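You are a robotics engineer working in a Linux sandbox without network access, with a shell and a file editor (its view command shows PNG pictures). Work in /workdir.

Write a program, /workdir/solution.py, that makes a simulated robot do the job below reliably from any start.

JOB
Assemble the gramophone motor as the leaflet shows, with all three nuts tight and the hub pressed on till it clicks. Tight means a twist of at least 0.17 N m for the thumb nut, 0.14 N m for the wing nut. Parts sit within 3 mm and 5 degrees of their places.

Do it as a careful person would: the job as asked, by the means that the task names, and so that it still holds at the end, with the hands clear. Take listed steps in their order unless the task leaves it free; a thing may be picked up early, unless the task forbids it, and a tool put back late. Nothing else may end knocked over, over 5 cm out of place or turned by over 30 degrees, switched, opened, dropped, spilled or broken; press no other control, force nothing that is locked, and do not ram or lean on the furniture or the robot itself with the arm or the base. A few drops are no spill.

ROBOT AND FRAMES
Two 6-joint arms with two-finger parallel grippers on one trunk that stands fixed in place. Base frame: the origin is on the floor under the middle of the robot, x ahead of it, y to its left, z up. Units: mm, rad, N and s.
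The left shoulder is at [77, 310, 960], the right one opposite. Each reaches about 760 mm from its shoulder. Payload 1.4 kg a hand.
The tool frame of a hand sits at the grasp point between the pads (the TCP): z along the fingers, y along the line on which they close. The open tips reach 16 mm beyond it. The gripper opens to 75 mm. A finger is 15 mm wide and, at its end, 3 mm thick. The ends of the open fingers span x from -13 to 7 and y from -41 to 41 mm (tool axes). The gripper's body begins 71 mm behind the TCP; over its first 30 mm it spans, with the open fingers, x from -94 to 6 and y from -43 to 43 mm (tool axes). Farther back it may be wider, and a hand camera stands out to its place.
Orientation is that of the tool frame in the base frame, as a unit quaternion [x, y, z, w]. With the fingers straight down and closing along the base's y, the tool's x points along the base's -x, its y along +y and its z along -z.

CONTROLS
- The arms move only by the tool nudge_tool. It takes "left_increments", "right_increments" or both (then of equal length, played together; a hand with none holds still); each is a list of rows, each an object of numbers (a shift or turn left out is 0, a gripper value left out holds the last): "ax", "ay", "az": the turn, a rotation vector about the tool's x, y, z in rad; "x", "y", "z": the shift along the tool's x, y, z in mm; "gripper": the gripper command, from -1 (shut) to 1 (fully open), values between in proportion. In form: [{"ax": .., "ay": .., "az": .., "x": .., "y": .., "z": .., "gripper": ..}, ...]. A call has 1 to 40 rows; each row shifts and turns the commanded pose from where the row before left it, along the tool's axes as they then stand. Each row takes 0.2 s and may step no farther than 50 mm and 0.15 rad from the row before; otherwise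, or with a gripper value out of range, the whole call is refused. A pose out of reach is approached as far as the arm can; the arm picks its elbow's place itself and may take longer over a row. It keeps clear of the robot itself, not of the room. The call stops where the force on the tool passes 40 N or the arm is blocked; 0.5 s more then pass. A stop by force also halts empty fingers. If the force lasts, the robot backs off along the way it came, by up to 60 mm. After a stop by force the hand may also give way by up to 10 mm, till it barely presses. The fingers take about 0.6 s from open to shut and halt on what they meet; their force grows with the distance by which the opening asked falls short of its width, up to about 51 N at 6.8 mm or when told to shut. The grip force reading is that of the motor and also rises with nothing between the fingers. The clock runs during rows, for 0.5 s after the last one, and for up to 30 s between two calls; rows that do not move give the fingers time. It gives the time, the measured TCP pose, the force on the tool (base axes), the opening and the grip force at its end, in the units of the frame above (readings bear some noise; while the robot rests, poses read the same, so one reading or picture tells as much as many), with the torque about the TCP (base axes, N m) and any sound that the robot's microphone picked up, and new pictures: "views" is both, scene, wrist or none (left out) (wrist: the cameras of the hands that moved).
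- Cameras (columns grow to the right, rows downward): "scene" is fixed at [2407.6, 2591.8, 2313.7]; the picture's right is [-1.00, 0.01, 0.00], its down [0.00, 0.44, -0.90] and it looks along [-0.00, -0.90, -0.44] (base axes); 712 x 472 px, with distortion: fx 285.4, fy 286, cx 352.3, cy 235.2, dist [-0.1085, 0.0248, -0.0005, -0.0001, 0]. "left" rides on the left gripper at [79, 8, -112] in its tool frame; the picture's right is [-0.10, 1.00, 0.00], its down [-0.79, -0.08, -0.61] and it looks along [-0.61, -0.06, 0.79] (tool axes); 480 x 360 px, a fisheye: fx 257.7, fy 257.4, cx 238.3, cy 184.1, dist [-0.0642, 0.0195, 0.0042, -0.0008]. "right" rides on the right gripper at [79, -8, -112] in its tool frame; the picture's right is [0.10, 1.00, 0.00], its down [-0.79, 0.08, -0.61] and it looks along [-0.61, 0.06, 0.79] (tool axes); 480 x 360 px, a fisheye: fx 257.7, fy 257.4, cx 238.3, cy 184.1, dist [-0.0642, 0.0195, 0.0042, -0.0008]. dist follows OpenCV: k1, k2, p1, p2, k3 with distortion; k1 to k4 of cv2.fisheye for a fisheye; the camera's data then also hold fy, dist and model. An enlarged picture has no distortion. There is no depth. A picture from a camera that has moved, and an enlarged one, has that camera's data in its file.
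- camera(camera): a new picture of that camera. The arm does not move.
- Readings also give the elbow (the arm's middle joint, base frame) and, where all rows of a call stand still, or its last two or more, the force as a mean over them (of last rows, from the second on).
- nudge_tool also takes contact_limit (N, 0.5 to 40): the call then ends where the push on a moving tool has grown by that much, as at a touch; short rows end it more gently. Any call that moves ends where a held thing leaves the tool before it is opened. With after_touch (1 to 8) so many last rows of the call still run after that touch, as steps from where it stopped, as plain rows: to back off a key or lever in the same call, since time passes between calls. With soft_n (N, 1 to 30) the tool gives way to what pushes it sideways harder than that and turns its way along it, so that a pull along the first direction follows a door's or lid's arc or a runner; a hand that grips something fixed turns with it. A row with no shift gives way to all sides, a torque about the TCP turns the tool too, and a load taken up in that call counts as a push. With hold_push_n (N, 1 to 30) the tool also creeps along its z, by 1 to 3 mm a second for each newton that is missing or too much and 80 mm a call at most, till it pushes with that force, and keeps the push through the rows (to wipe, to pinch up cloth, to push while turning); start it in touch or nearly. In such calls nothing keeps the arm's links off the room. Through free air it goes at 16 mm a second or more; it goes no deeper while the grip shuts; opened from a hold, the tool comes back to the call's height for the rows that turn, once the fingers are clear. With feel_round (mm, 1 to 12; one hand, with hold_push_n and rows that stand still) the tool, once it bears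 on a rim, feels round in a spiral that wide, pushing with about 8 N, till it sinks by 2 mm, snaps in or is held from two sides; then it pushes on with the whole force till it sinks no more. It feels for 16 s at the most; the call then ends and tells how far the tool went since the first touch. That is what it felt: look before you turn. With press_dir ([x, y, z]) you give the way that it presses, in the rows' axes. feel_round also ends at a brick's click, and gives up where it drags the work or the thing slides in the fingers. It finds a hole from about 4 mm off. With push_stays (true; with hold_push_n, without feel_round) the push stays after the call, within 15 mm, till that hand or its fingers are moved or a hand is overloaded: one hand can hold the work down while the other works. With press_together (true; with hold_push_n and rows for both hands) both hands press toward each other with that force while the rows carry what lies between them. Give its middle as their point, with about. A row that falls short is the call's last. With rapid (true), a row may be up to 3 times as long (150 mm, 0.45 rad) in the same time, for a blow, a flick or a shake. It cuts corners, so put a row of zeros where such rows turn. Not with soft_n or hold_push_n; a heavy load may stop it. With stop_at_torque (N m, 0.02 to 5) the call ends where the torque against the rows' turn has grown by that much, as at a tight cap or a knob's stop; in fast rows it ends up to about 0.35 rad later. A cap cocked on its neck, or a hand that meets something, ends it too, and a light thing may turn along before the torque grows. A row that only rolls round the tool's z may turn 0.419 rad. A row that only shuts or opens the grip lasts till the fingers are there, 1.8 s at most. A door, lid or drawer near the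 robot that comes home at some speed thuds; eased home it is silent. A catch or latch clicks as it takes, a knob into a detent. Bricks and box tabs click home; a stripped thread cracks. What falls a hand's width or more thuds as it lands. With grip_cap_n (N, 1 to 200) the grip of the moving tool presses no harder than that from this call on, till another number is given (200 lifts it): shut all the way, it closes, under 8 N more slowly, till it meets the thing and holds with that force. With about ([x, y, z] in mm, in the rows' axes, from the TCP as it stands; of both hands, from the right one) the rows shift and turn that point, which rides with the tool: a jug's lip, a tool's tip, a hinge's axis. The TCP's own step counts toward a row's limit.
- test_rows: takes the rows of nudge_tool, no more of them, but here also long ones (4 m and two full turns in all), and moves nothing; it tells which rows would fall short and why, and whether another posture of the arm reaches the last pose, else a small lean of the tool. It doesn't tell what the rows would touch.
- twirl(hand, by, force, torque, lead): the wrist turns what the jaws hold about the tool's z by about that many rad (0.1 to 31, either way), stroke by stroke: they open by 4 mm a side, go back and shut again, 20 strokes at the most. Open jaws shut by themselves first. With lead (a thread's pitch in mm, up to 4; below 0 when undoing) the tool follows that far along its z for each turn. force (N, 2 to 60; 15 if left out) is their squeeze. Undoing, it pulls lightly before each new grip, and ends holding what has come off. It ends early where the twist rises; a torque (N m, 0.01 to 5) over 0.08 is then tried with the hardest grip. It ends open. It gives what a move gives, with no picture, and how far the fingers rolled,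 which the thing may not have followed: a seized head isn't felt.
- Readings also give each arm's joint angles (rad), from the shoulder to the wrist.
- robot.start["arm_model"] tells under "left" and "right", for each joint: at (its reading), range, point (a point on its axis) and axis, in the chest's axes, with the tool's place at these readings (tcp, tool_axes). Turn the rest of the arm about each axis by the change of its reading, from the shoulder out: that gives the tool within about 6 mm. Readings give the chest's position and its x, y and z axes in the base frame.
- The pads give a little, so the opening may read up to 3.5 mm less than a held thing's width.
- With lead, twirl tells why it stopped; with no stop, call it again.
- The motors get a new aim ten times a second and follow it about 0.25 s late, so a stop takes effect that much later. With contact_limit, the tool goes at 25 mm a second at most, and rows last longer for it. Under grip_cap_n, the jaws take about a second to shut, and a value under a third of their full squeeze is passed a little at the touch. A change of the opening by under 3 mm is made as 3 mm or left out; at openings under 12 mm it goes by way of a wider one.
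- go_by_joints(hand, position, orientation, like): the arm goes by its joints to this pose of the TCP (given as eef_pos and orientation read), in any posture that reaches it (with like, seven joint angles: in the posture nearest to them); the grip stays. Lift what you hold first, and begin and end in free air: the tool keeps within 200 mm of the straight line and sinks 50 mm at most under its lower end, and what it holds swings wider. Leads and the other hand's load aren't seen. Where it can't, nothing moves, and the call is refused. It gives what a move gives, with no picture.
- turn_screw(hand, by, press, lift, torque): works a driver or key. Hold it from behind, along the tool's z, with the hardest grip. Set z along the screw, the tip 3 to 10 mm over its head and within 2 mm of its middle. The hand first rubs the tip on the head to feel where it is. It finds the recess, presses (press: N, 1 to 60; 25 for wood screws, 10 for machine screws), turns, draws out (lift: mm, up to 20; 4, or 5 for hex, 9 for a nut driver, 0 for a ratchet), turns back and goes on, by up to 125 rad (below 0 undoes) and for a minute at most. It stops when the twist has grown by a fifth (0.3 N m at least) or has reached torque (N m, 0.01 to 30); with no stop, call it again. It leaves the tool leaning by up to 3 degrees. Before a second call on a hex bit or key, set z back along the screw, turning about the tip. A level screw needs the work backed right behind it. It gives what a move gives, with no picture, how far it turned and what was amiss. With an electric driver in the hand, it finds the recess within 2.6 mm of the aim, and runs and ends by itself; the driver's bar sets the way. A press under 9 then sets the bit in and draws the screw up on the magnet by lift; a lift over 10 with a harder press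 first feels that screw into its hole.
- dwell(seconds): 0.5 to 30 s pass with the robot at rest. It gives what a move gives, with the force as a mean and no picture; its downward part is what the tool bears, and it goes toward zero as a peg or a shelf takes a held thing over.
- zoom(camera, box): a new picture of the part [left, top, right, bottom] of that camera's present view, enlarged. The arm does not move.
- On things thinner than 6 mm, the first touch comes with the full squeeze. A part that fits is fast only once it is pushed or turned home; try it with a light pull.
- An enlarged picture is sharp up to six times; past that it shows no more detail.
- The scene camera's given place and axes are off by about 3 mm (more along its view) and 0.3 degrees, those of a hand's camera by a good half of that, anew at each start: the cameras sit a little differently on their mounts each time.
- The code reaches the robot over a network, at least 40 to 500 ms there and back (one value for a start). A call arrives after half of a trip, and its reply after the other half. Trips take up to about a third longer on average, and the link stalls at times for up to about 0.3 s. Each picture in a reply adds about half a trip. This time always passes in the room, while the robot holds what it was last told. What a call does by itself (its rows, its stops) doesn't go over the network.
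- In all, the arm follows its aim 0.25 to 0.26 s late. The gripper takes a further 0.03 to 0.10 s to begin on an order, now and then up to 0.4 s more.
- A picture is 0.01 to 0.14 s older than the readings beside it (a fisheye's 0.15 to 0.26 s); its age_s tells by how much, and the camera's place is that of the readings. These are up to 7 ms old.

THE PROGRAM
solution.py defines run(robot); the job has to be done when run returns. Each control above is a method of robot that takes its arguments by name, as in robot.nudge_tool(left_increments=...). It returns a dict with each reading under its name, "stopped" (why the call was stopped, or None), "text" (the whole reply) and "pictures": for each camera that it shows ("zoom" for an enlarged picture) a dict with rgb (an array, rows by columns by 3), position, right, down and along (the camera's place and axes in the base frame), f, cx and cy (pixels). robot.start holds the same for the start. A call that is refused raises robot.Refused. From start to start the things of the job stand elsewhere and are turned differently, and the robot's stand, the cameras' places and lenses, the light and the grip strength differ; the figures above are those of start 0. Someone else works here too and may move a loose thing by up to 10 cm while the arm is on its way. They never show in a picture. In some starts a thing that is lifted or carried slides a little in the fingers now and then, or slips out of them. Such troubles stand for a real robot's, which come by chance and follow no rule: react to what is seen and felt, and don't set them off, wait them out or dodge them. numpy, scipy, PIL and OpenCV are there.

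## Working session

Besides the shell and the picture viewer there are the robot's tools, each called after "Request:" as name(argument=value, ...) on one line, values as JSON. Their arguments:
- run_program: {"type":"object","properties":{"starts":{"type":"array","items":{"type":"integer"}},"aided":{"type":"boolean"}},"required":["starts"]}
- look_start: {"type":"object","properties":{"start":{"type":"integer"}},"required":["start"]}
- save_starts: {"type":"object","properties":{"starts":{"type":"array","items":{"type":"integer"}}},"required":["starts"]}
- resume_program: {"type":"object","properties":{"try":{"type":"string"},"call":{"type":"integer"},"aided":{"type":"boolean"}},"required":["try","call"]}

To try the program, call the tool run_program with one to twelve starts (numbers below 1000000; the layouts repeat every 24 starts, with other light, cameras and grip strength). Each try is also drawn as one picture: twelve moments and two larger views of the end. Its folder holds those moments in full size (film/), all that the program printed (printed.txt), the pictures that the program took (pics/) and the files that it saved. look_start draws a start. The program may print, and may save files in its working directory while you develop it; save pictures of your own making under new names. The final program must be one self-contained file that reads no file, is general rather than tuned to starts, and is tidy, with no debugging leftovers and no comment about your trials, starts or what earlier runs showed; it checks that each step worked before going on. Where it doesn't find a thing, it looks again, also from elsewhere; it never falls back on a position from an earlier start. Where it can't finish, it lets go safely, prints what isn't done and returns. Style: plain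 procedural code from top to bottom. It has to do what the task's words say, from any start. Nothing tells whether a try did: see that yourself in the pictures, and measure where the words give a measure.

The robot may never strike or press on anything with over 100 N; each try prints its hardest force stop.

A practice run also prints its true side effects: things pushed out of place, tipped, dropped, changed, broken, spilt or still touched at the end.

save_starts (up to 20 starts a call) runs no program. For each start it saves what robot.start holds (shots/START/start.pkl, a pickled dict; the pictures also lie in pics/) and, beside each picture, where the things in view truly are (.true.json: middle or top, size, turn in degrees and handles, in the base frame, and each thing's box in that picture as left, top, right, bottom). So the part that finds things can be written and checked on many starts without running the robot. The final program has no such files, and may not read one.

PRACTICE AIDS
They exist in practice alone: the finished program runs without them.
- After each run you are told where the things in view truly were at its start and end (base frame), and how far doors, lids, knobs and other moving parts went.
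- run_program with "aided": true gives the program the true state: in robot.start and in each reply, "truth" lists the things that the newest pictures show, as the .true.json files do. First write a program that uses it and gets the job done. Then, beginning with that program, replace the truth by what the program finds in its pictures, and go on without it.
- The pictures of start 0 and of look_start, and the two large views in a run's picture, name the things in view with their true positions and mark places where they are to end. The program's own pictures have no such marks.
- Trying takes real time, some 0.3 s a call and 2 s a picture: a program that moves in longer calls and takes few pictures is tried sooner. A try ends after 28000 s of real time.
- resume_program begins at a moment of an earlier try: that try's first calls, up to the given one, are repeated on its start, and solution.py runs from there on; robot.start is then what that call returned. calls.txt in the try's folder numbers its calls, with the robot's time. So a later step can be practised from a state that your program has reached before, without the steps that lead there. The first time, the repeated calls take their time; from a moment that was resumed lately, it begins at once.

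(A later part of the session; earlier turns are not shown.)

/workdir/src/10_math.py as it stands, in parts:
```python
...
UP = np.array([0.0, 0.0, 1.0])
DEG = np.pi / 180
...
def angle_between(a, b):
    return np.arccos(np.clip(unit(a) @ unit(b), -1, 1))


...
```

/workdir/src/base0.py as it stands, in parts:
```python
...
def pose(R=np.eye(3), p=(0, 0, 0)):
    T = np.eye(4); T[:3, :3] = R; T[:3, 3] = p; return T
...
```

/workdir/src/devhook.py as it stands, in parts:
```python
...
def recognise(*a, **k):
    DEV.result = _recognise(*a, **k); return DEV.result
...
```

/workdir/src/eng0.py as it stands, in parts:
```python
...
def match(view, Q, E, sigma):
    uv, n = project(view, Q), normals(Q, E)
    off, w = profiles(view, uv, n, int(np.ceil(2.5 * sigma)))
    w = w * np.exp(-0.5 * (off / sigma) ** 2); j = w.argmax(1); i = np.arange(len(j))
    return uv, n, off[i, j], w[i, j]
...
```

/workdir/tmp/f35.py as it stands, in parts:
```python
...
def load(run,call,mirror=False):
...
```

```bash
cd /workdir && cat src/55_finding.py
```

```text
# ---------------------------------------------------------------- finding things

BENCH = (-182.0, 330.0, -480.0, 480.0)
LOOKOUTS = [(65, -260), (-110, -230), (-110, -30), (140, 80), (170, 280), (10, 270), (-110, 220), (-110, 30),
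            (-90, -370), (-90, 370), (140, -90), (200, -330), (90, 400)]
PLATES = ('board', 'bed', 'peg board', 'bridge rest', 'bridge')      # a part may fall on top of these
SURE, LIKELY, POSSIBLE = 0.42, 0.24, 0.15                            # merits of a fit


def find_stand(name):
    """Finds the leaflet, the peg board or the bridge's rest, with the parts that are on it."""
    stand = job.things[name]
    group = joined([(stand.solid, np.eye(4))] + [(job.things[part].solid, T) for part, T in stand.load.items()])
    x, y, level = stand.region
    guesses = [shift(x + dx, y + dy, level) @ spin(yaw) for dx in (-70, 0, 70) for dy in (-70, 0, 70)
               for yaw in np.arange(-15, 16, 3) * DEG]
    for turn, dx, dy in ((0, 0, 0), (0.5, -40, 0), (-0.5, 0, 60), (0, -60, -60)):
        look_over(stand.hand, stand.lookout[0] + dx, stand.lookout[1] + dy, turn, stand.lookout[2])
        view = wide_look(stand.hand)
        spread, blockers = (20, 20, 3, 0.01, 0.01, 0.1), [(assembly(), np.eye(4))]
        found = [grounded_at(view, T, level) for T in sweep(view, group, guesses, 50, 2.5, blockers)[:6]]
        result = best_fit([view], group, found, spread, search=6, blockers=blockers)
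        result = fit([view], group, grounded_at(view, result.pose, level), spread, search=3, blockers=blockers)
        if result.score > 0.4:
            stand.pose = grounded_at(view, result.pose, level)
            for part, T in stand.load.items():
                job.things[part].pose = stand.pose @ T
            return True
    return False


def grounded_at(view, T, level):
    """The upright pose on a level that looks most like T."""
    return pose(p=on_level(view, project(view, T[:3, 3]), level)) @ spin(heading(T))


def known_shapes(margin, without=(), plates=True):
    """The things whose place is known, swollen by a margin; with their flat tops or without."""
    shapes = []
    for name, thing in job.things.items():
        if thing.pose is not None and name not in ('board', *without):
            m = swollen(thing.solid, margin)
            m.hulls = m.hulls[1:] if name in PLATES and not plates else m.hulls
            shapes.append((m, thing.pose))
    return shapes


def odd_spots(view, on_plates):
    """Places on the bench that show edges of more than one direction and are not a known thing's,
    the plainest first."""
    step = 2.0
    grid = np.stack(np.meshgrid(np.arange(*BENCH[:2], step), np.arange(*BENCH[2:], step), BOARD_TOP, indexing='ij'), -1)[:, :, 0]
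    pixels = project(view, grid).astype(np.float32)
    free = (np.linalg.norm(grid - view.camera[:3, 3], axis=2) < 430) & (cv2.remap(view.keep, pixels, None, cv2.INTER_NEAREST) > 0)
    free[free] = in_sight(view, grid[free], known_shapes(3, plates=not on_plates))
    free = cv2.erode(free.astype(np.uint8), np.ones((5, 5)))
    plan = cv2.remap(np.log(view.smooth + 30), pixels, None, cv2.INTER_LINEAR)
    gx, gy = (cv2.Sobel(plan, -1, dx, 1 - dx, scale=0.125) * free[..., None] for dx in (1, 0))
    xx, xy, yy = (cv2.GaussianBlur(product.sum(2), (0, 0), 4) for product in (gx * gx, gx * gy, gy * gy))
    odd = np.sqrt(np.maximum((xx + yy) / 2 - np.hypot((xx - yy) / 2, xy), 0))
    peaks = (odd == cv2.dilate(odd, np.ones((13, 13)))) & (odd > 0.07)
    corners = np.vstack([on_level(view, project(view, apply(T, corners_of(m))), BOARD_TOP) for m, T in standing_things()])
    apart = np.linalg.norm(grid[peaks][:, None] - corners, axis=2).min(1)
    return grid[peaks][np.argsort(-odd[peaks] * np.clip(apart / 20, 0.3, 1))]


def floors_for(names):
    """Two reliefs of the other things: a part that lies on them keeps over the first and meets the second."""
    return [relief(standing_things(['unexplored', *names]), margin) for margin in (-7, 4)]


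def way_to_floor(m, T, ray, floors):
    """How far the solid has to move along the ray to neither stick in the floor nor hang over it."""
    steps = np.arange(-60, 60, 0.5)
    points = apply(T, np.vstack([corners_of(m), m.edges[::8, POINT]])) + steps[:, None, None] * ray
    steps = steps[(clearance(floors[0], points) > -0.3) & (clearance(floors[1], points) < 0.3)]
    return min(steps, key=abs, default=60.0)


def nearest_like(thing, A, B):
    """Of the poses in which a part looks as at A, the one that is turned least from B."""
    A = max((A @ like for like in thing.likes), key=lambda T: np.trace(T[:3, :3].T @ B[:3, :3]))
    return pose(turn_onto(B[:3, 2], A[:3, 2]) @ B[:3, :3], A[:3, 3]) if is_round(thing) else A


def alike(thing, A, B, distance, angle):
    if np.linalg.norm(middle_of(thing.solid, A) - middle_of(thing.solid, B)) > distance:
        return False
    return np.linalg.norm(untwist(nearest_like(thing, A, B) @ inv(B))[3:]) < angle


def candidates(view, name, middle, any_way, floors):
    """Poses around a point in which the part's outline suits the picture: as it was last seen and as
    it lies on a level floor or, with any_way, tipped over a step and turned any way."""
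    thing, blockers, found = job.things[name], blockers_of(name), []
    m, ray, size = thing.solid, unit(middle - view.camera[:3, 3]), size_of(thing.solid)

    def add(turns, count, **options):
        poses = [pose(R, middle - middle_of(m, pose(R))) for R in turns]
        poses = sweep(view, m, poses, 14 + size / 3, size / 55, blockers, **options)
        found.extend(islice((T for T in poses if not any(alike(thing, T, other, 5, 0.25) for other in found)), count))

    if not any_way:
        if thing.pose is not None:
            found.append(sweep(view, m, [thing.pose], 8, size / 55, blockers)[0])
            add([thing.pose[:3, :3]], 1)
        for side, _ in rests(name):
            count = 1 if is_round(thing) and abs(side[2]) > 0.99 else int(max(36, size / 2))
            add([rot(2 * np.pi * i / count * UP) @ turn_onto(side, -UP) for i in range(count)], 1)
        return found
    around = spokes(np.arange(24) * np.pi / 12)
    uphill = level_under(floors[1], middle + (size / 3 + 14) * around) @ around
    if is_round(thing) and np.linalg.norm(uphill) > 10:
        for flat in (0, np.pi):
            add([rot((flat + tilt) * unit(np.cross(uphill, UP))) for tilt in np.arange(10, 70, 4) * DEG], 2)
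    if is_round(thing):
        sides = spokes(np.arange(0.1, np.pi, 0.17))[:, [1, 2, 0]]
    else:
        levels = (np.arange(120) + 0.5) / 60 - 1
        sides = spokes(np.arange(120) * 2.4) * np.sqrt(1 - levels ** 2)[:, None] + np.outer(levels, UP)
    add([turn_onto(side, -ray) for side in sides], 3 if is_round(thing) else 5, rolls=np.arange(30) * np.pi / 15)
    return found


def rested(view, name, T, floors):
    """Fits of a part near the pose T: as it is, and settled on a side. The merit counts how likely it lies so."""
    thing, blockers, results = job.things[name], blockers_of(name), []
    m, middle, side = thing.solid, middle_of(thing.solid, T), settled(thing, -T[2, :3])
    ray, uneven = unit(middle - view.camera[:3, 3]), np.ptp(level_under(floors[1], apply(T, corners_of(m)))) > 5
    ways = [(T, 0.15, -0.05 if uneven else -0.2)]
    if angle_between(side, -T[2, :3]) < 0.5:
        flat = turned(T, turn_onto(T[:3, :3] @ side, -UP), middle)
        shaky = not any(slant > 0 and same_side(thing, side, rest) for rest, slant in rests(name))
        ways.append((flat, 0.01, -0.08 * shaky) if abs(side[2]) > 0.99 else (flat, 0.03, -0.02 - 0.08 * shaky))
    for start, tilt, bonus in ways:
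        result = fit([view], m, start, (8, 8, 8, tilt, tilt, 0.2), search=1.5, blockers=blockers)
        step = way_to_floor(m, result.pose, ray, floors)
        result.pose, result.name = pose(p=(step - np.clip(0.4 * step, -2, 2)) * ray) @ result.pose, name
        result.merit = result.score + bonus - 0.03 * (T[2, 2] < -0.5) - (step / 45) ** 2
        results.append(result)
    return results


def without_others(view, names, stray):
    """The view without the other known things, except within stray mm of where a named part was last seen."""
    coarse = np.indices(np.array(view.keep.shape[::-1]) // 4).reshape(2, -1).T * 4 + 1.5
    ends = on_level(view, coarse, TABLE_TOP - 5)
    clear = in_sight(view, ends, known_shapes(2, names, plates=False))
    for thing in (job.things[name] for name in names):
        if thing.pose is not None:
            clear |= in_sight(view, ends) & behind(view, swollen(thing.solid, stray), thing.pose, ends)
    clear = cv2.resize(clear.reshape(view.keep.shape[1] // 4, -1).T.astype(np.float32), view.keep.shape[::-1])
    return SimpleNamespace(**{**vars(view), 'keep': view.keep * clear})


def recognise(view, names, spot, stray=10):
    """The best fit of any of the named parts that lies at the spot, or None.
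    A fit counts for less where it leaves edges close around it unexplained."""
    eye, floors, results = view.camera[:3, 3], floors_for(names), []
    longest = max(42, *(job.things[name].longest + 12 for name in names))
    view, pixels = without_lines(without_others(view, names, stray), longest / pixel_size(view, spot))
    marks = on_level(view, pixels, TABLE_TOP - 5)
    marks = marks[in_sight(view, marks, known_shapes(4, names))]
    sight_line = on_level(view, project(view, spot), np.arange(min(eye[2] - 60, 120), TABLE_TOP, -1.0)[:, None])
    for any_way in (False, True):
        for name in names:
            m = job.things[name].solid
            middle = sight_line[np.argmax(sight_line[:, 2] - level_under(floors[0], sight_line) < min(size_of(m) / 6, 15))]
            for T in candidates(view, name, middle, any_way, floors):
                rough = fit([view], m, T, (10, 10, 8, 0.3, 0.3, 0.3), search=size_of(m) / 25, blockers=blockers_of(name))
                for result in rested(view, name, rough.pose, floors) if rough.score > 0.2 else []:
                    inner, outer = (behind(view, swollen(m, by), result.pose, marks) for by in (3.5, 14))
                    unexplained = (outer & ~inner).sum()
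                    result.merit -= 0.6 * unexplained / (unexplained + max(inner.sum(), 3 * result.found) + 20)
                    result.middle = middle_of(m, result.pose)
                    if not any(touches(other, apply(inv(at), [result.middle]), 2) for other, at in known_shapes(0, names)):
                        results.append(result)
        if any(result.merit > SURE + 0.06 for result in results):
            break
    return max(results, key=lambda result: result.merit, default=None)


def identify(hand, names, spot, stray=10):
    """Looks closely at a spot. Gives the fit of the named part that may lie there, or None."""
    view = look(hand, spot, max(size_of(job.things[name].solid) for name in names) + 25 + 2 * stray)
    result = recognise(view, names, spot, stray)
    return result if result is not None and result.merit > POSSIBLE else None


def nearer_hand(x, y):
    return min(HANDS, key=lambda hand: np.hypot(*apply(job.bases[hand], shoulder(hand))[:2] - (x, y)))


def second_look(names, point, turn, stray=10):
    """Looks at a point from close by, turned so far from the arm's direction. Gives what is seen, or None."""
    hand = nearer_hand(*point[:2])
    look_over(hand, *point[:2], turn * HANDS[hand], 200, max(point[2] - 20, BOARD_TOP))
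    result = identify(hand, names, point, stray)
    return result if result is not None and result.merit > LIKELY else None


def search(names, lookouts, on_plates):
    """Looks for loose parts from one lookout after another, and then from other sides. What is not
    plain at first sight is looked at again."""
    for turn, distance in ((0, 290), (0.7, 250), (-0.7, 250)):
        looked_at = np.zeros((0, 3))
        for x, y in lookouts:
            hand, doubts = nearer_hand(x, y), []
            look_over(hand, x, y, turn, distance)
            view = wide_look(hand)
            for spot in odd_spots(view, on_plates)[:8]:
                fresh = (np.linalg.norm(looked_at - spot, axis=1) < 14).sum() < 2
                if unknown(names) and fresh and in_sight(view, spot[None], known_shapes(8, plates=not on_plates))[0]:
                    looked_at, result = np.vstack([looked_at, spot]), identify(hand, unknown(names), spot)
                    if result is not None and result.merit > SURE:
                        job.things[result.name].pose = result.pose
                    elif result is not None and all(np.linalg.norm(result.middle - other.middle) > 15 for other in doubts):
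                        doubts.append(result)
            for doubt in sorted(doubts, key=lambda doubt: -doubt.merit):
                if unknown(names) and not any(touches(m, apply(inv(T), [doubt.middle]), 2) for m, T in known_shapes(0)):
                    result = second_look(unknown(names), doubt.middle, 0.6 - turn)
                    if result is not None and (result.merit > SURE or np.linalg.norm(result.middle - doubt.middle) < 15):
                        job.things[result.name].pose = result.pose
            if not unknown(names):
                return
    raise Stuck('not found: ' + ', '.join(unknown(names)))


def unknown(names):
    return [name for name in names if job.things[name].pose is None]


def stand_of(name):
    return next((stand for stand in job.stands if name in job.things[stand].load), None)


def find_on_top(name, point):
    """Looks from one side after another for a part that may have fallen onto the tall things under
    a point. Tells whether two looks show it in the same place."""
    thing, level = job.things[name], level_under(relief(standing_things([name]), 10), point)
    if level < BOARD_TOP + 30:
        return False
    middle, sights = np.r_[point[:2], min(point[2], level + 8)], []
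    thing.pose = pose(p=middle - middle_of(thing.solid, np.eye(4)))
    for turn in (0, 0.6, -0.6, 1.2, -1.2, 0.3):
        result = second_look([name], middle_of(thing.solid, thing.pose), turn, stray=30)
        if result is not None:
            agreed = any(alike(thing, result.pose, sight.pose, 10, 0.4) for sight in sights)
            sights.append(result)
            thing.pose = (result if agreed else max(sights, key=lambda sight: sight.merit)).pose
            if agreed:
                return True
    return False


def find_again(name, point):
    """Finds a part that is missed, beginning around the point where it was last known to be.
    A stand near that point may have moved as well, with the part or without it."""
    thing = job.things[name]
    for stand in ('peg board', 'bridge rest'):
        before, load = job.things[stand].pose, job.things[stand].load
        if np.linalg.norm(before[:2, 3] - point[:2]) < 220 and find_stand(stand):
            if name in load and np.linalg.norm(untwist(inv(before) @ job.things[stand].pose) * [1, 1, 1, 0, 0, 100]) > 12:
                return
        load.pop(name, None)
    if find_on_top(name, point):
        return
    thing.pose = None
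    around = [point[:2] + way for way in ((0, 0), (-70, 0), (0, 80), (0, -80))]
    search([name], around + sorted(LOOKOUTS, key=lambda place: np.linalg.norm(place - point[:2])), on_plates=True)


def look_again(name, turn):
    """Makes sure of how a part lies, from another side."""
    thing = job.things[name]
    middle = middle_of(thing.solid, thing.pose)
    result = second_look([name], middle, turn)
    if result is None:
        find_again(name, middle)
    else:
        thing.pose = result.pose


def survey():
    """Learns the arms' errors and where everything lies."""
    for hand in HANDS:
        calibrate(hand)
        for name in job.stands:
            if job.things[name].hand == hand and not find_stand(name):
                raise Stuck(f'the {name} was not found')
    search(unknown(job.parts), LOOKOUTS, on_plates=False)
    del job.things['unexplored']
    left, right = job.things['left thumb nut'], job.things['right thumb nut']
    left.pose, right.pose = sorted([left.pose, right.pose], key=lambda T: -T[1, 3])
```

```bash
cd /workdir && grep -n -A8 "def make_pawl" src/25_things.py; grep -n -B1 -A16 "def hand_points" src/40_arm.py; for f in runs/*/printed.txt; do n=$(grep -c "PLAN pawl" $f); if [ $n -gt 1 ]; then echo -n "$(dirname $f | xargs basename):$n "; fi; done; echo; cat tmp/mont.py | head -20
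```

```text
120:def make_pawl():
121-    m = solid()
122-    add_lathe(m, [(0, 0), (5.45, 0), (5.45, 10), (0, 10)])
123-    m.edges = m.edges[m.edges[:, 0] < 3.6]
124-    add_prism(m, [(3.4, -3.7, 0), (20.8, -1.7, 0), (18.7, 3.3, 0), (3.4, 4.45, 0)], (0, 0, 10), skip=(3,))
125-    add_bore(m, 0, 0, 10, 2.45)
126-    add_bore(m, 0, 0, 0, 2.45, facing=-1)
127-    return m
128-
51-@lru_cache(maxsize=200)
52:def hand_points(gap):
53-    """Points all over the hand, in the tool's frame."""
54-    z, back, thickness = np.array(FINGER)[::-1].T
55-    points = []
56-    for level in np.r_[16:-12:-2.0, -12:-58:-4.0]:
57-        corners = finger_slice(level, np.interp(level, z, back), np.interp(level, z, thickness), gap, 1)
58-        for a, b in zip(corners, np.roll(corners, -1, 0)):
59-            points.append(np.linspace(a, b, int(np.linalg.norm(b - a) / 3.5) + 1, endpoint=False))
60-    half_width = max(48, gap / 2 + 26)
61-    body = box_skin((-94, -half_width, -102), (8, half_width, -60), 6.5)
62-    camera = apply(pose(rot([0, -0.66, 0]), (87, 0, -122)), box_skin((-14, -22, -14), (14, 22, 14), 6.5))
63-    strut = box_skin((8, -12, -138), (75, 12, -120), 8)
64-    wrist = box_skin((-80, -36, -230), (-8, 36, -110), 18)
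65-    fingers = np.vstack(points)
66-    return np.vstack([fingers, fingers * [1, -1, 1], body[body[:, 2] > -102], camera, strut, wrist])
67-
68-
035_start29:5 037_start51:2 037_start54:32 037_start55:32 037_start68:2 037_start69:2 038_start72:2 038_start78:2 038_start79:10 038_start93:4 039_start103:13 039_start107:32 039_start113:4 039_start118:7 039_start96:4 039_start99:3 040_start120:2 040_start121:2 040_start123:2 040_start126:2 040_start127:33 040_start96:2 040_start97:2 
import sys,cv2,numpy as np
# mont.py run cols n1 n2 ...   (overlay numbers)  -> tmp/m.jpg
run,cols=sys.argv[1],int(sys.argv[2]); w=1600//cols; ims=[]
for a in sys.argv[3:]:
    r=run
    if ':' in a: r,a=a.split(':')
    ns=range(int(a.split('-')[0]),int(a.split('-')[1])+1) if '-' in a and a[0].isdigit() and '.' not in a else [a]
    for n in ns:
        im=cv2.imread(f'/workdir/runs/{r}/ov_{int(n):03d}.jpg' if str(n).isdigit() else f'/workdir/runs/{r}/{n}')
        ims.append(cv2.resize(im,(w,w*im.shape[0]//im.shape[1]),interpolation=cv2.INTER_AREA))
while len(ims)%cols: ims.append(np.zeros_like(ims[0]))
rows=[]
for i in range(0,len(ims),cols):
    H=max(x.shape[0] for x in ims[i:i+cols]); rows.append(np.hstack([np.vstack([x,np.zeros((H-x.shape[0],w,3),np.uint8)]) for x in ims[i:i+cols]]))
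cv2.imwrite('/workdir/tmp/m.jpg',np.vstack(rows),[cv2.IMWRITE_JPEG_QUALITY,88])
```

```bash
cd /workdir && python3 tmp/mont.py 040_start127 4 131 133 134 136 137 146 147 148
```

```text
(no output)
```

View /workdir/tmp/m.jpg

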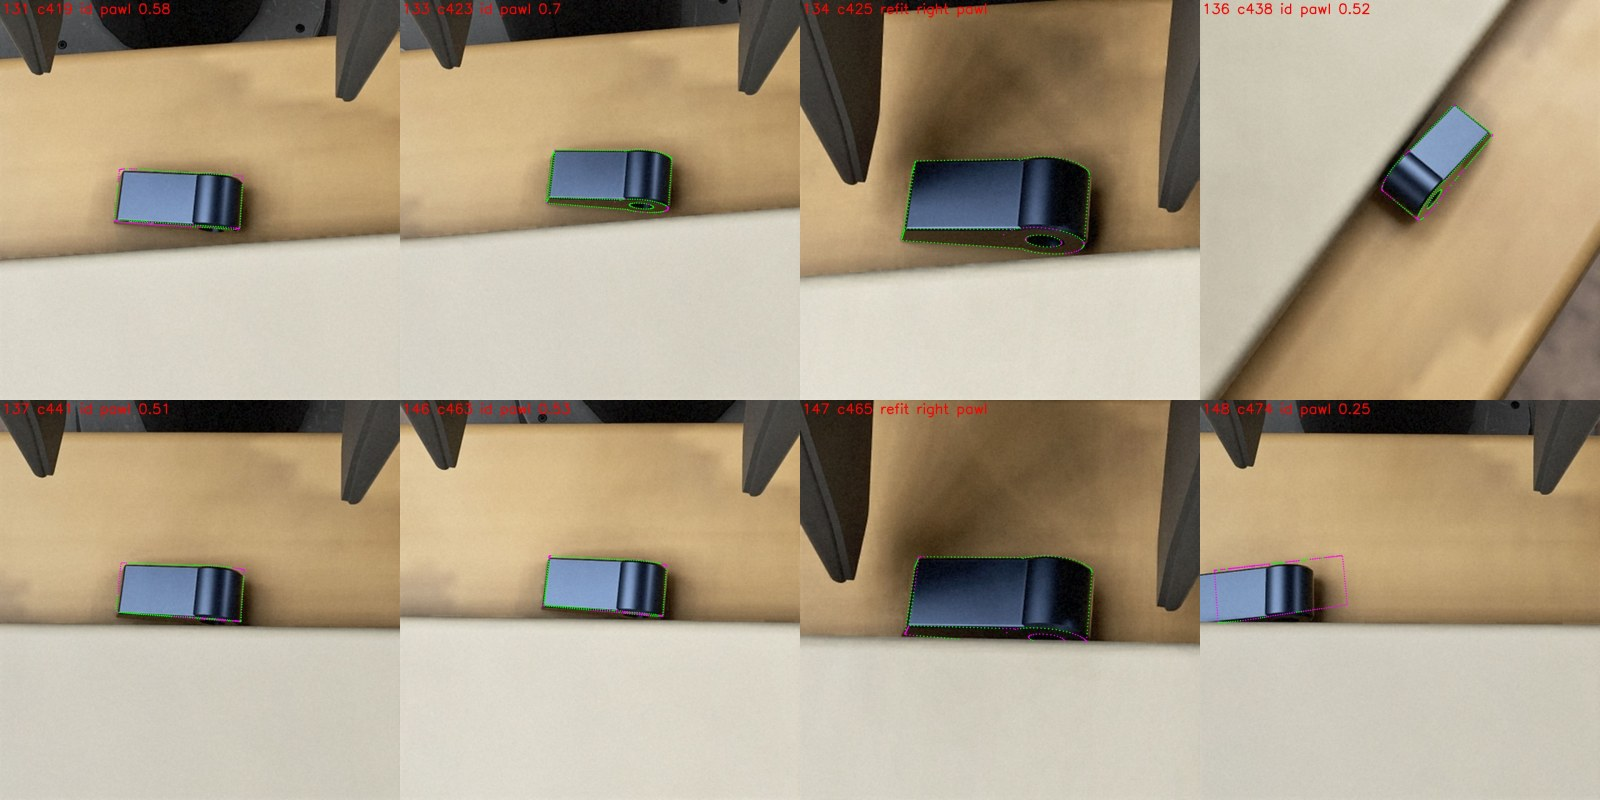

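```bash
cd /workdir && for r in 038_start79 039_start103 039_start118 039_start113 040_start120 040_start121 040_start123 040_start126 040_start96 040_start97 038_start93 039_start99; do echo "== $r"; grep -E "PLAN pawl|took pawl|AFTER SLIP pawl|dragged|RAKE" runs/$r/printed.txt | sed -E 's/ t=[0-9]+ r=[0-9\/]+//; s/ +/ /g; s/grip force.*//; s/PLAN pawl//; s/ to \[[^]]*\]//' | cut -c1-95 | tr '\n' '|' | cut -c1-1400; echo; done
```

```text
== 038_start79
[453]  right cost 18.0 leans -9 50 from [-151.85 56.34 -7.71] head 120 tilt 0 |[463] took pawl False gap 40.0 |[463]  NONE [-148.4 50.2 -8.1] head -101 tilt 91 TRUE [-151. 72. -7.] d [-3. 22. 1.] yaw 120.0 |[466]  left cost 23.2 leans 24 35 from [-151.59 74.7 -3.03] head -110 tilt 90 |[468] took pawl False gap 30.3 |[468]  NONE [-153.8 77.2 -8.5] head -62 tilt 88 TRUE [-151. 72. -7.] d [ 3. -5. 1.] yaw 120.0 t|[470]  NONE [-152.2 75. -8.8] head -59 tilt 94 TRUE [-151. 72. -7.] d [ 1. -3. 2.] yaw 120.0 ti|[470] RAKE pawl [-152.2 75. -8.8] head -59 tilt 94 TRUE [-151. 72. -7.] d [ 1. -3. 2.] yaw 120.|[480] dragged [-169.8 72.7 -8.8] head -61 tilt 91 TRUE [-160. 70. -7.] d [10. -3. 2.] yaw -164.|[480]  left cost 17.5 leans -6 55 from [-169.84 72.69 -7.83] head 120 tilt 0 |[482] took pawl False gap 45.6 |[482]  right cost 23.4 leans 0 0 from [-158.97 72.85 -6.76] head 166 tilt 180 |[494] took pawl True gap 9.6 |[501]  right cost 19.4 leans -35 40 from [ -87. -229.5 5. ] head -7 tilt 90 |[511] took pawl True gap 25.0 |[518]  left cost 10.8 leans 40 -35 from [-99. 31.5 4.54] head 180 tilt 0 |[527] took pawl True gap 24.8 |[534]  left cost 2.1 leans 15 15 from [-82.5 291. 5. ] to SEAT|[542] took pawl True gap 9.2 |

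== 039_start103
[363]  right cost 16.1 leans -5 55 from [-151.48 53.79 -7.31] head -60 tilt 0 |[365] took pawl False gap 46.2 |[365]  right cost 18.0 leans -10 50 from [-149.72 51.85 -7.96] head 120 tilt 0 |[376] took pawl False gap 40.0 |[376]  right cost 19.1 leans -11 50 from [-148.67 50.74 -7.89] head 120 tilt 0 |[389] took pawl False gap 40.0 |[389]  NONE [-145.6 48.7 -8. ] head -101 tilt 92 TRUE [-146. 36. -7.] d [ -0. -13. 1.] yaw 92.0|[392]  left cost 20.6 leans -10 50 from [-147.61 38.97 -7.67] head 60 tilt 0 |[402] took pawl False gap 40.0 |[402]  NONE [-145.1 38.4 -8.6] head -86 tilt 93 TRUE [-145. 33. -7.] d [ 0. -5. 2.] yaw 90.0 ti|[404]  left cost 20.9 leans -14 45 from [-146.66 35.09 -7.68] head 60 tilt 0 |[419] AFTER SLIP pawl False|[419]  left cost 22.2 leans 0 0 from [-168.69 21.1 -6.97] head -14 tilt 180 |[427] took pawl True gap 9.4 |[434]  left cost 19.4 leans -35 40 from [-82.5 289.5 5. ] head -67 tilt 90 |[442] took pawl True gap 24.8 |[449]  left cost 10.8 leans -30 40 from [-82.5 289.5 4.54] head -120 tilt 0 |[451] took pawl False gap 45.8 |[451]  left cost 10.5 leans 38 -35 from [-85.86 286.65 4.71] head 180 tilt 0 |[453] took pawl False gap 45.8 |[453]  left cost 10.7 leans -29 40 from [-82.61 286.92 4.73] head -120 tilt 0 |[461] took pawl True gap 25.0 |[468]  right cost 2.3 leans 15 15 from [-99. 30. 5.] to SEAT|[478] took pawl True gap 9.3 |

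== 039_start118
[361]  left cost 22.5 leans 48 38 from [-154.78 -209.56 -7.08] head -7 tilt 90 |[364] took pawl False gap 29.1 |[364]  NONE [-150.1 -209.9 -7.6] head 109 tilt 91 TRUE [-151. -209. -9.] d [-1. 1. -1.] yaw -71|[367]  right cost 18.9 leans -3 -3 from [-156.04 -209.9 -6.93] head 113 tilt 90 |[369] took pawl False gap 30.0 |[369]  NONE [-154.3 -209.8 -8.8] head 110 tilt 92 TRUE [-151. -209. -9.] d [ 3. 1. -0.] yaw -71|[371]  right cost 21.1 leans 15 15 from [-155.11 -210.45 -7.56] head 113 tilt 90 |[382] took pawl True gap 24.8 |[389]  right cost 10.6 leans 40 -35 from [ -79.5 -219. 4.54] head -150 tilt 0 |[397] took pawl True gap 24.8 |[404]  right cost 2.1 leans 15 15 from [ -79.5 -219. 5. ] to SEAT|[413] took pawl True gap 9.6 |

== 039_start113
[437]  right cost 6.3 leans 10 10 from [-158.97 -155.8 -7.2 ] head 90 tilt 0 |[450] took pawl False gap 24.9 |[450]  right cost 7.7 leans 11 10 from [-155.87 -154.34 -6.58] head 90 tilt 0 |[463] took pawl False gap 24.9 |[463]  right cost 8.4 leans 36 30 from [-153.75 -157.76 -6.72] head 90 tilt 0 |[474] took pawl True gap 9.6 |[481]  left cost 2.4 leans 20 20 from [-99. 63. 5.] to SEAT|[490] took pawl True gap 9.6 |

== 040_start120
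[365]  left cost 5.2 leans 5 5 from [-120.76 244.5 5.35] head -90 tilt 0 |[374] took pawl True gap 9.5 |[381]  right cost 2.3 leans 15 15 from [-99. 19.5 5. ] to SEAT|[391] took pawl True gap 9.2 |

== 040_start121
[394]  left cost 5.3 leans 0 0 from [-105.2 174.59 5.34] head -90 tilt 0 |[403] took pawl True gap 9.6 |[410]  right cost 2.4 leans 15 15 from [-99. 37.5 5. ] to SEAT|[420] took pawl True gap 9.3 |

== 040_start123
[375]  right cost 6.1 leans 10 10 from [ -28.26 -247.17 4.77] head 90 tilt 0 |[384] took pawl True gap 9.8 |[391]  left cost 2.5 leans 20 20 from [-99. 36. 5.] to SEAT|[401] took pawl True gap 9.4 |

== 040_start126
[390]  left cost 14.3 leans -12 50 from [-156.03 0.93 -7.12] head -120 tilt 0 |[398] took pawl True gap 24.9 |[405]  left cost 2.1 leans 15 15 from [-87. 249. 5.] to SEAT|[413] took pawl True gap 9.3 |

== 040_start96
[384]  left cost 5.2 leans 5 5 from [-118.8 244.55 5.06] head -90 tilt 0 |[393] took pawl True gap 9.4 |[400]  right cost 2.3 leans 15 15 from [-99. 19.5 5. ] to SEAT|[409] took pawl True gap 9.3 |

== 040_start97
[494]  left cost 5.3 leans 1 0 from [-105.35 175.76 5.2 ] head -90 tilt 0 |[505] took pawl True gap 9.4 |[512]  right cost 2.4 leans 15 15 from [-99. 37.5 5. ] to SEAT|[524] took pawl True gap 9.4 |

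== 038_start93
[381]  right cost 6.9 leans -5 -5 from [-159.58 -32.14 -7.14] head 120 tilt 0 |[394] took pawl False gap 25.1 |[394]  right cost 11.9 leans -4 -5 from [-155.33 -38.22 -6.86] head 120 tilt 0 |[403] took pawl True gap 5.7 |[410]  left cost 2.3 leans 20 20 from [-99. 42. 5.] to SEAT|[419] took pawl True gap 9.5 |[432]  right cost 3.8 leans 14 15 from [ 3.92 24.91 90.55] to SEAT|[441] took pawl True gap 9.4 |

== 039_start99
[385]  right cost 5.8 leans 0 0 from [ -27.69 -246.75 5.34] head 120 tilt 0 |[392] took pawl True gap 9.6 |[399]  left cost 2.4 leans 20 20 from [-99. 36. 5.] to SEAT|[405] took pawl False gap 74.4 |[405]  left cost 3.4 leans 20 20 from [-79.26 100.98 5.26] to SEAT|[413] took pawl True gap 9.6 |
```

```bash
cd /workdir && grep -n "^FINGER\|^TIP\|^CELL" -A1 src/*.py | grep -v "exp\|base0\|eng0" | head; grep -n -A8 "def finger_slice" src/*.py | head -12; cat tmp/st.py; ls runs/040_start127/*.pkl runs/040_start126/*thumb*.pkl runs/039_start118/*thumb*.pkl runs/039_start113/*thumb*.pkl runs/038_start93/*thumb*.pkl; cat mk.sh
```

```text
src/40_arm.py:4:FINGER = [(16, -6.5, 3), (-12, -32, 8), (-40, -67, 20), (-48, -88, 24), (-57, -88, 26)]   # z, back x, thickness
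src/40_arm.py:5:FINGER_FRONT, TIP = 6.0, 16.0
src/40_arm.py-6-STIFFNESS = np.array([80e3, 80e3, 80e3, 10e3, 10e3, 10e3])     # of the joints, N mm per rad
--
src/40_arm.py:216:CELL, CORNER, CELLS = 1.5, np.array([-330.0, -750.0]), (570, 1000)
src/40_arm.py-217-
--
src/75_fastening.py:5:TIPS_OVER_SEAT = {'left thumb nut': 5.5, 'right thumb nut': 5.5, 'wing nut': 9.0}
src/75_fastening.py-6-
src/40_arm.py:17:def finger_slice(z, back, thickness, gap, side):
src/40_arm.py-18-    return oblong(back, FINGER_FRONT, side * gap / 2, side * (gap / 2 + thickness), z)
src/40_arm.py-19-
src/40_arm.py-20-
src/40_arm.py-21-def make_hand(gap):
src/40_arm.py-22-    """The hand as its own camera sees it, in the tool's frame; its edges are the fingers' outlines."""
src/40_arm.py-23-    m = solid()
src/40_arm.py-24-    for side in (1, -1):
src/40_arm.py-25-        slices = [finger_slice(z, back - 1, thickness + 1.5, gap - 0.6, side) for z, back, thickness in FINGER]
exec(open('/workdir/tmp/dev.py').read())
def state(run,tag):
    f=glob.glob(f'/workdir/runs/{run}/state_*{tag}.pkl')[0]
    vars(job).update(pickle.load(open(f,'rb')))
    fresh = {**make_parts(), **make_stands()}
    for n, t in fresh.items():
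        t.pose, t.fixed = job.things[n].pose, job.things[n].fixed
        if hasattr(t, 'load'): t.load = job.things[n].load
    job.things.update(fresh)
def lean_of(T): return round(np.degrees(np.arctan2(-T[2,0],-T[2,2])))
def show(n,mv):
    if mv is None: return 'NONE'
    return f'{mv.hand[0]}{mv.cost:.1f}w{mv.width:.0f}({lean_of(mv.start@mv.grip)},{lean_of(mv.goal@mv.grip)})'+('S' if mv.rest is not None else '')
runs/038_start93/state_0327_left_thumb_nut.pkl
runs/038_start93/state_0381_right_thumb_nut.pkl
runs/039_start113/state_0343_left_thumb_nut.pkl
runs/039_start113/state_0437_right_thumb_nut.pkl
runs/039_start118/state_0302_left_thumb_nut.pkl
runs/039_start118/state_0361_right_thumb_nut.pkl
runs/040_start126/state_0337_left_thumb_nut.pkl
runs/040_start126/state_0390_right_thumb_nut.pkl
runs/040_start127/log.pkl
runs/040_start127/state_0019_cal_left.pkl
runs/040_start127/state_0042_cal_right.pkl
runs/040_start127/state_0079_survey.pkl
runs/040_start127/state_0105_barrel.pkl
runs/040_start127/state_0134_spindle.pkl
runs/040_start127/state_0155_second_wheel.pkl
runs/040_start127/state_0175_governor.pkl
runs/040_start127/state_0201_brake.pkl
runs/040_start127/state_0227_left_pillar.pkl
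runs/040_start127/state_0259_right_pillar.pkl
runs/040_start127/state_0290_bridge.pkl
runs/040_start127/state_0345_left_thumb_nut.pkl
runs/040_start127/state_0417_right_thumb_nut.pkl
runs/040_start127/state_0568_ratchet.pkl
runs/040_start127/state_0667_wing_nut.pkl
runs/040_start127/state_0691_hub.pkl
#!/bin/bash
# ./mk.sh            final build;  ./mk.sh expN [state.pkl]   dev build
cd /workdir
cat src/[1-8][0-9]_*.py > solution.py
if [ -n "$1" ]; then
  cat src/devhook.py >> solution.py
  if [ -n "$2" ]; then python3 -c "
import base64,zlib,sys
print('STATE=',repr(base64.b64encode(zlib.compress(open('$2','rb').read(),9)).decode()))" >> solution.py; fi
  cat src/$1.py >> solution.py
fi
python3 -m py_compile solution.py && wc -l solution.py
```

```bash
cd /workdir && sed -n 120,198p src/devhook.py
```

```text
    n = overlay(v, [(m, job.held.pose)], 'held ' + job.held.name)
    say(f'  ov{n} held', job.held.name, res, f'score {score_at(v, m, job.held.pose):.2f} moved', mm_deg(untwist(job.held.pose @ inv(before), np.array([0, 0, 10.]))).round(1), 'gap', gap_of(job.held.hand), pose_text(job.held.name, DEV.view.tool @ job.held.pose))
    return res
_recognise = recognise
def recognise(*a, **k):
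    DEV.result = _recognise(*a, **k); return DEV.result
def _after_identify(res, hand, names, spot, *a, **k):
    r = DEV.result
    n = overlay(DEV.view, [(job.things[r.name].solid, r.pose)] if r else [], f'id {r and r.name} {r and round(r.merit, 2)}')
    say(f'  ov{n} identify', hand, names if len(names) < 3 else len(names), spot, '->', res is not None, f'({r.name} merit {r.merit:.2f} score {r.score:.2f} {pose_text(r.name, r.pose)})' if r else '')
wrapfn('identify', _after_identify)
def _after_spots(res, view, on_plates):
    n = overlay(view, [(t.solid, t.pose) for k, t in job.things.items() if t.pose is not None and k not in ('board', 'unexplored')], 'spots', marks=res[:12])
    say(f'ov{n} spots', [tuple(map(int, p[:2])) for p in res[:12]])
wrapfn('odd_spots', _after_spots)
def _after_stand(res, name):
    v, m, T, r, bl = DEV.fit
    say(f'ov{overlay(v, [(m, r.pose)], name)} stand', name, res, f'score {r.score:.2f}', pose_text(name))
wrapfn('find_stand', _after_stand)
def _after_height(res, hand, name):
    th = job.things[name]; place = DEV.bed @ th.pose; bl = blockers_of(name)
    say(f'  ov{overlay(DEV.view, [(th.solid, place)], "height " + name, blockers=bl)} HEIGHT', name, res and round(res, 1), f'score {score_at(DEV.view, th.solid, place, bl):.2f}', pose_text(name))
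wrapfn('height_on_post', _after_height)
wrapfn('bed_offset', lambda r, *a, **k: setattr(DEV, 'bed', r))
def _after_plan(mv, name):
    if mv is None: return say('PLAN', name, 'NONE', pose_text(name))
    lean = lambda T: round(np.degrees(np.arctan2(-(T @ mv.grip)[2, 0], -(T @ mv.grip)[2, 2])))
    say('PLAN', name, mv.hand, f'cost {mv.cost:.1f} leans', lean(mv.start), lean(mv.goal), 'from', middle_of(job.things[name].solid, mv.start), 'to', 'SEAT' if mv.rest is None else pose_text(name, mv.rest).split('TRUE')[0])
wrapfn('plan_move', _after_plan)
wrapfn('plan_turning', lambda p, name: say('TURN', name, p.hand, f'reach {p.reach/DEG:.0f}'))
def _after_swing(res, plan, end, step, gap, **k):
    h = plan.hand; goal = swung_to(plan, plan.angle)
    say(f'    swing to {end/DEG:.0f} at {plan.angle/DEG:.0f} gap {gap:.1f}/{gap_of(h)} grip {job.reading[h+"_gripper_force"]} stop {res} miss', mm_deg(miss_of(h, goal)).round(1), 'Tz', job.reading[h + '_wrist_torque'][2], 'Fz', F(h)[2], 'lead', plan.lead.round(1))
wrapfn('swing', _after_swing)
wrapfn('wiggle', lambda r, h, *a: say(f'    wiggled z {tool_pose(h)[2,3]:.1f} slack {slack(h):.1f}'))
wrapfn('lower', lambda r, *a: say(f'  lowered, height {r:.1f}'))
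wrapfn('touch_down', lambda r, *a: say('  touch_down', r, 'goal', a[0][:3,3]))
wrapfn('press_home', lambda r: say('  pressed', job.clicked, F(job.held.hand)))
wrapfn('after_slip', lambda r, name, mv: say('AFTER SLIP', name, r))
def before(name, fn):
    g = globals()
    if name not in g: return
    f = g[name]
    def w(*a, **k):
        fn(*a, **k); return f(*a, **k)
    g[name] = w
before('find_again', lambda name, point: (say('FIND', name, point), setattr(DEV, 'since', DEV.calls)))
def _cap(view, on_plates):
    if on_plates and DEV.calls - DEV.since > 90: raise Stuck('dev cap on search')
before('odd_spots', _cap)
wrapfn('ease', lambda r, h: say(f'    eased {r:.1f}') if job.held and job.held.name in ('wing nut', 'pawl') else None)
before('drag', lambda name, *a: say('RAKE', name, pose_text(name)))
wrapfn('plan_drag', lambda p, name: say('  drag plan', p and (p.hand, p.way, p.cost, p.tool[:3, 2], p.tool[:3, 0])))
wrapfn('drag', lambda r, name: say('  dragged', pose_text(name)))
before('lay_aside', lambda *a: say('ASIDE', job.held.name))
wrapfn('survey', lambda r: checkpoint('survey'))
wrapfn('calibrate', lambda r, h: checkpoint('cal_' + h))
wrapfn('fit_part', lambda r, name: checkpoint(name))
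_run, _begin, _survey, _fit_part = run, begin, survey, fit_part
def run(robot):
    try:
        _run(Spy(robot))
    except Exception:
        traceback.print_exc(file=sys.stdout)
    finally:
        dump()
def begin(robot):
    restore(robot, STATE) if 'STATE' in globals() else _begin(robot)
def survey():
    if 'unexplored' in job.things: _survey()
def fit_part(name):
    if job.things[name].fixed: return
    try:
        _fit_part(name)
    except Stuck as e:
        if name not in ('pawl', 'ratchet', 'wing nut', 'left thumb nut', 'right thumb nut'): raise
        print('SKIPPED', name, e)
        if job.held is not None: lay_aside()
    if name == globals().get('LAST'): raise Stuck('dev stop')
```

```bash
cd /workdir && ls runs/040_start127/pics | wc -l; cat tmp/dev.py; cat tmp/t40.py; sed -n 1,40p tmp/f35.py
```

```text
442
import sys,pickle,time,json,glob
for _f in sorted(glob.glob('/workdir/src/[1-8][0-9]_*.py')): exec(compile(open(_f).read(),_f,'exec'))
np.set_printoptions(precision=2,suppress=True,linewidth=200)
def cam_pose(p):
    u,_,vt=np.linalg.svd(np.array([p['right'],p['down'],p['along']],float).T); return pose(u@vt,p['position'])
def rpose(r,h): return pose(Rotation.from_quat(r[h+'_orientation']).as_matrix(),r[h+'_eef_pos'])
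def pview(p,cam=None): return make_view(p['rgb'],p['f'],(p['cx'],p['cy']),cam_pose(p) if cam is None else cam)
def sheet(ims,cols,out,w=None):
    w=w or ims[0].shape[1]
    ims=[cv2.resize(np.ascontiguousarray(i),(w,w*i.shape[0]//i.shape[1]),interpolation=cv2.INTER_AREA) for i in ims]
    H=max(i.shape[0] for i in ims); ims=[np.vstack([i,np.zeros((H-i.shape[0],w,3),np.uint8)]) for i in ims]
    while len(ims)%cols: ims.append(np.zeros_like(ims[0]))
    cv2.imwrite(out,np.vstack([np.hstack(ims[i:i+cols]) for i in range(0,len(ims),cols)]))
def draw(view,items,k=2,text='',gamma=0.75,blockers=()):
    im=cv2.resize((255*(view.rgb[:,:,::-1]/255.)**gamma).astype(np.uint8),None,fx=k,fy=k,interpolation=cv2.INTER_CUBIC)
    for i,(m,T) in enumerate(items):
        e=outline(view,m,T,[o for j,o in enumerate(items) if j!=i]+list(blockers),spacing=4)
        if not len(e): continue
        uv=in_picture(view,e,T)[0]; w=matches(view,e,T,1.3)[2]
        for p,ww in zip(uv,w): cv2.circle(im,tuple(np.round(((p+0.5)*k-0.5)*8).astype(int)),8,(0,255,0) if ww>0.3 else (255,0,255),-1,cv2.LINE_AA,3)
    im=np.ascontiguousarray(im[::-1,::-1]); cv2.putText(im,text,(5,30),0,1,(0,0,255),2); return im
def bundle(build,g,free,views,Ts,widths=(5,4,3,2,1.5,1.3,1.3),gs=1.0,spread=(3,3,3,.03,.03,.03),group=None,blockers=None,pivots=None):
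    """geometry fit; Ts are poses per group"""
    global steps_along
    g=dict(g); g0=dict(g); group=group or list(range(len(views))); T0=list(Ts); Ts=list(Ts); nf=len(free); orig=steps_along
    for width in widths:
        rec=[]
        def record(L): rec.append(orig(L)); return rec[-1]
        steps_along=record; m=build(g); ms=[]
        for k in free:
            it=iter(rec); steps_along=lambda L: next(it); ms.append(build({**g,k:g[k]+0.01}))
        steps_along=orig
        m.edges[:,TOOTH]=np.arange(len(m.edges))
        H=np.zeros((nf+6*len(Ts),)*2); b=np.zeros(len(H)); sc=[]
        for i,v in enumerate(views):
            T=Ts[group[i]]; e=outline(v,m,T,blockers[i] if blockers else ())
            if len(e)<5: continue
            idx=e[:,TOOTH].astype(int); slope,r,w=matches(v,e,T,width); sc.append(w.mean()); w=w*e[:,CREASE]/(width+.5)**2
            J=np.zeros((len(e),len(H))); radial=unit(e[:,POINT]-m.edges[idx,POINT])
            for j,mm in enumerate(ms):
                d=mm.edges[idx,POINT]-m.edges[idx,POINT]+radial*(abs(mm.edges[idx,LIMB])-abs(m.edges[idx,LIMB]))[:,None]
                J[:,j]=((d@T[:3,:3].T)*slope).sum(1)/0.01
            piv=T0[group[i]][:3,3] if pivots is None else pivots[group[i]]
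            J[:,nf+6*group[i]:nf+6*group[i]+6]=np.c_[slope,np.cross(apply(T,e[:,POINT])-piv,slope)]
            H+=J.T@(J*w[:,None]); b+=J.T@(w*r)
        W=np.r_[np.full(nf,1/gs**2),np.tile(1/np.square(spread),len(Ts))]
        P=[T0[i][:3,3] if pivots is None else pivots[i] for i in range(len(Ts))]
        b-=W*np.concatenate([[g[k]-g0[k] for k in free]]+[untwist(T@inv(t0),p) for T,t0,p in zip(Ts,T0,P)])
        H+=np.diag(W); x=np.linalg.solve(H,b)
        for j,k in enumerate(free): g[k]+=x[j]
        Ts=[twist(x[nf+6*i:nf+6*i+6],P[i])@T for i,T in enumerate(Ts)]
    sd=np.sqrt(np.diag(np.linalg.inv(H)))
    print(' '.join(f'{k}={g[k]:.2f}({sd[j]:.2f})' for j,k in enumerate(free)),'score',np.round(np.mean(sc),2))
    return g,Ts
def undist(p,f=600,c=(240,240),n=480):
    u,v=np.meshgrid(np.arange(n),np.arange(n)); P=np.stack([(u-c[0])/f,(v-c[1])/f,np.ones_like(u)],-1).reshape(1,-1,3)
    K=np.array([[p['f'],0,p['cx']],[0,p['fy'],p['cy']],[0,0,1]])
    uv=cv2.fisheye.projectPoints(P,np.zeros(3),np.zeros(3),K,np.array(p['dist'][:4],float))[0].reshape(n,n,2).astype(np.float32)
    return dict(p,rgb=cv2.remap(p['rgb'],uv,None,cv2.INTER_CUBIC),f=f,cx=c[0],cy=c[1])
exec(open('/workdir/tmp/f35.py').read())
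run,name=sys.argv[1],sys.argv[2]
ims=[]
for call in map(int,sys.argv[3:]):
    view=load(run,call); th=job.things[name]; spot=[s for c,s,o in ids(run) if c==call][0]
    _r=rested; R=[]
    def rested(*a):
        r=_r(*a); R.extend(r); 
        for x in r: x.m0=x.merit
        return r
    r=recognise(view,[name],spot); rested=_r
    print(call,'last',middle_of(th.solid,th.pose).round(0))
    for x in sorted(R,key=lambda x:-x.score)[:4]: print(f'   merit {x.merit:.2f} ({x.m0:.2f}) sc {x.score:.2f}/{x.total:.0f} {x.middle.round(0)} t {angle_between(x.pose[:3,2],UP)/DEG:.0f} '+truth_of(view,name,x.middle))
    v=without_others(view,[name],10); v.rgb=(view.rgb*(0.35+0.65*v.keep[...,None])).astype(np.uint8)
    ims.append(draw(v,[(th.solid,R[0].pose)],text=str(call)))
sheet(ims,len(ims),'tmp/m.jpg',500)
exec(open('/workdir/tmp/dev.py').read())
import re
TRUE_NAMES = {'barrel': 'spring barrel', 'spindle': 'turntable spindle', 'brake': 'speed brake', 'left pillar': 'pillar', 'right pillar': 'pillar', 'bridge': 'motor bridge',
              'left thumb nut': 'thumb nut', 'right thumb nut': 'thumb nut', 'ratchet': 'ratchet wheel', 'hub': 'turntable hub'}
_L={}
def log(run):
    if run not in _L: _L[run]=pickle.load(open(f'/workdir/runs/{run}/log.pkl','rb'))['pics']
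    return _L[run]
def origin(run):
    for p in log(run):
        for t in p['truth'] or []:
            if t['name']=='motor bed': return np.array([t['centre'][0],t['centre'][1],752.])
def base_things():
    parts, stands = make_parts(), make_stands()
    job.parts, job.stands, job.things = list(parts), list(stands), {**parts, **stands}
    for name, m in (('bed', make_bed()), ('board', make_board()), ('unexplored', make_unexplored())):
        job.things[name] = SimpleNamespace(solid=m, pose=np.eye(4), fixed=name == 'bed')
    job.unex=job.things['unexplored']
base_things()
def load(run,call,mirror=False):
    i,p=[(i,p) for i,p in enumerate(log(run)) if p['call']==call][0]
    fn=sorted([x for x in glob.glob(f'/workdir/runs/{run}/pics/*.png') if '/000_' not in x],key=lambda x:int(x.split('/')[-1].split('_')[0]))[i]
    job.things['unexplored']=job.unex
    for n in list(job.things):
        if n in p['poses']: job.things[n].pose,job.things[n].fixed=p['poses'][n]
        else: del job.things[n]
    if p['wide']:
        import json
        raw=cv2.imread(fn)[:,:,::-1]
        j=json.load(open(fn[:-3]+'json'))
        job.lenses={p['hand']:j}
        f, centre = 330.0, (560.0, 300.0)
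        u, v = np.meshgrid(np.arange(1120.0), np.arange(520.0))
        source = fisheye_pixels(p['hand'], np.dstack([u - centre[0], v - centre[1], np.full(u.shape, f)]))
        rgb = cv2.remap(np.ascontiguousarray(raw), source.astype(np.float32), None, cv2.INTER_CUBIC, borderMode=cv2.BORDER_REPLICATE)
    else: rgb=np.ascontiguousarray(cv2.imread(fn)[:,:,::-1])
    view=make_view(rgb,p['f'],p['centre'],p['camera']); view.tool=p['tool']; view.hand=p['hand']
    view.blockers=[(make_hand(p['gap']),view.tool)]
    if p['wide']:
        fm=source-(239.5,179.5); view.keep*=(abs(fm)<(238,178)).all(2)&(np.linalg.norm(fm,axis=2)<262)
```

```bash
cd /workdir && sed -n 40,70p tmp/f35.py; cat > tmp/t41.py <<'E'
exec(open('/workdir/tmp/f35.py').read())
# t41.py run name [from to]
run,name=sys.argv[1],sys.argv[2]; a,b=(int(sys.argv[3]),int(sys.argv[4])) if len(sys.argv)>3 else (100,9999)
out=[]
for l in open(f'/workdir/runs/{run}/printed.txt'):
    m=re.match(r"\[(\d+) .*identify \w+ \['%s'\] \[([^\]]*)\].*TRUE \[([^\]]*)\].*tilt (\d+)\)"%name,l)
    if not m or not a<=int(m[1])<=b: continue
    call=int(m[1]); view=load(run,call); spot=np.array(m[2].split(),float); true=np.array(m[3].split(),float)
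    r=recognise(view,[name],spot)
    s=-r.pose[2,:3]
    out.append(f'{call}:{r.merit:.2f} d{np.linalg.norm(r.middle-true):.0f} t{angle_between(r.pose[:3,2],UP)/DEG-int(m[4]):.0f} p{np.degrees(np.arctan2(s[1],s[0])):.0f}')
print(' | '.join(out))
E
OMP_NUM_THREADS=1 python3 tmp/t41.py 040_start127 pawl
```

```text
        fm=source-(239.5,179.5); view.keep*=(abs(fm)<(238,178)).all(2)&(np.linalg.norm(fm,axis=2)<262)
    view.truth=p['truth']; view.O=origin(run)
    return view
def truth_of(view,name,c):
    ts=[t for t in view.truth or [] if t['name']==TRUE_NAMES.get(name,name)]
    if not ts: return 'unseen'
    t=min(ts,key=lambda t:np.linalg.norm(t['centre']-view.O-c))
    return f"d {(t['centre']-view.O-c).round(0)} yaw {t['yaw']} tilt {t['tilt']}"
def ids(run):
    out=[]
    for l in open(f'/workdir/runs/{run}/printed.txt'):
        m=re.match(r'\[(\d+) .*identify (left|right) .*?\[\s*([-\d. ]+)\] -> (.*)',l)
        if m: out.append((int(m[1]),np.array(m[3].split(),float),m[4].strip()))
    return out
419:0.58 d3 t-5 p102 | 421:0.68 d4 t1 p-82 | 423:0.70 d3 t1 p-80 | 438:0.52 d4 t-2 p-81 | 441:0.51 d3 t8 p73 | 443:0.39 d3 t-2 p-80 | 445:0.53 d2 t-11 p103 | 448:0.39 d2 t-2 p-79 | 451:0.50 d2 t9 p67 | 454:0.47 d4 t-8 p73 | 456:0.54 d16 t-9 p-8 | 459:0.49 d2 t-8 p-83 | 461:0.59 d3 t0 p-84 | 463:0.53 d4 t-5 p-78 | 474:0.25 d3 t-15 p70 | 477:0.41 d2 t-3 p-80 | 479:0.49 d3 t14 p110 | 481:0.51 d3 t1 p-80 | 483:0.44 d3 t-15 p71 | 485:0.39 d2 t-3 p-79 | 487:0.47 d3 t-14 p71 | 490:0.44 d4 t-3 p-78 | 493:0.50 d2 t2 p-83 | 495:0.49 d3 t11 p54 | 498:0.39 d3 t1 p-82 | 500:0.51 d15 t-2 p94 | 503:0.41 d2 t-3 p-79 | 505:0.46 d2 t2 p-82 | 515:0.54 d2 t-13 p73 | 517:0.46 d3 t12 p55 | 520:0.72 d4 t2 p-81 | 523:0.45 d15 t-9 p-9 | 526:0.51 d2 t-0 p-81 | 529:0.62 d2 t2 p-83
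```

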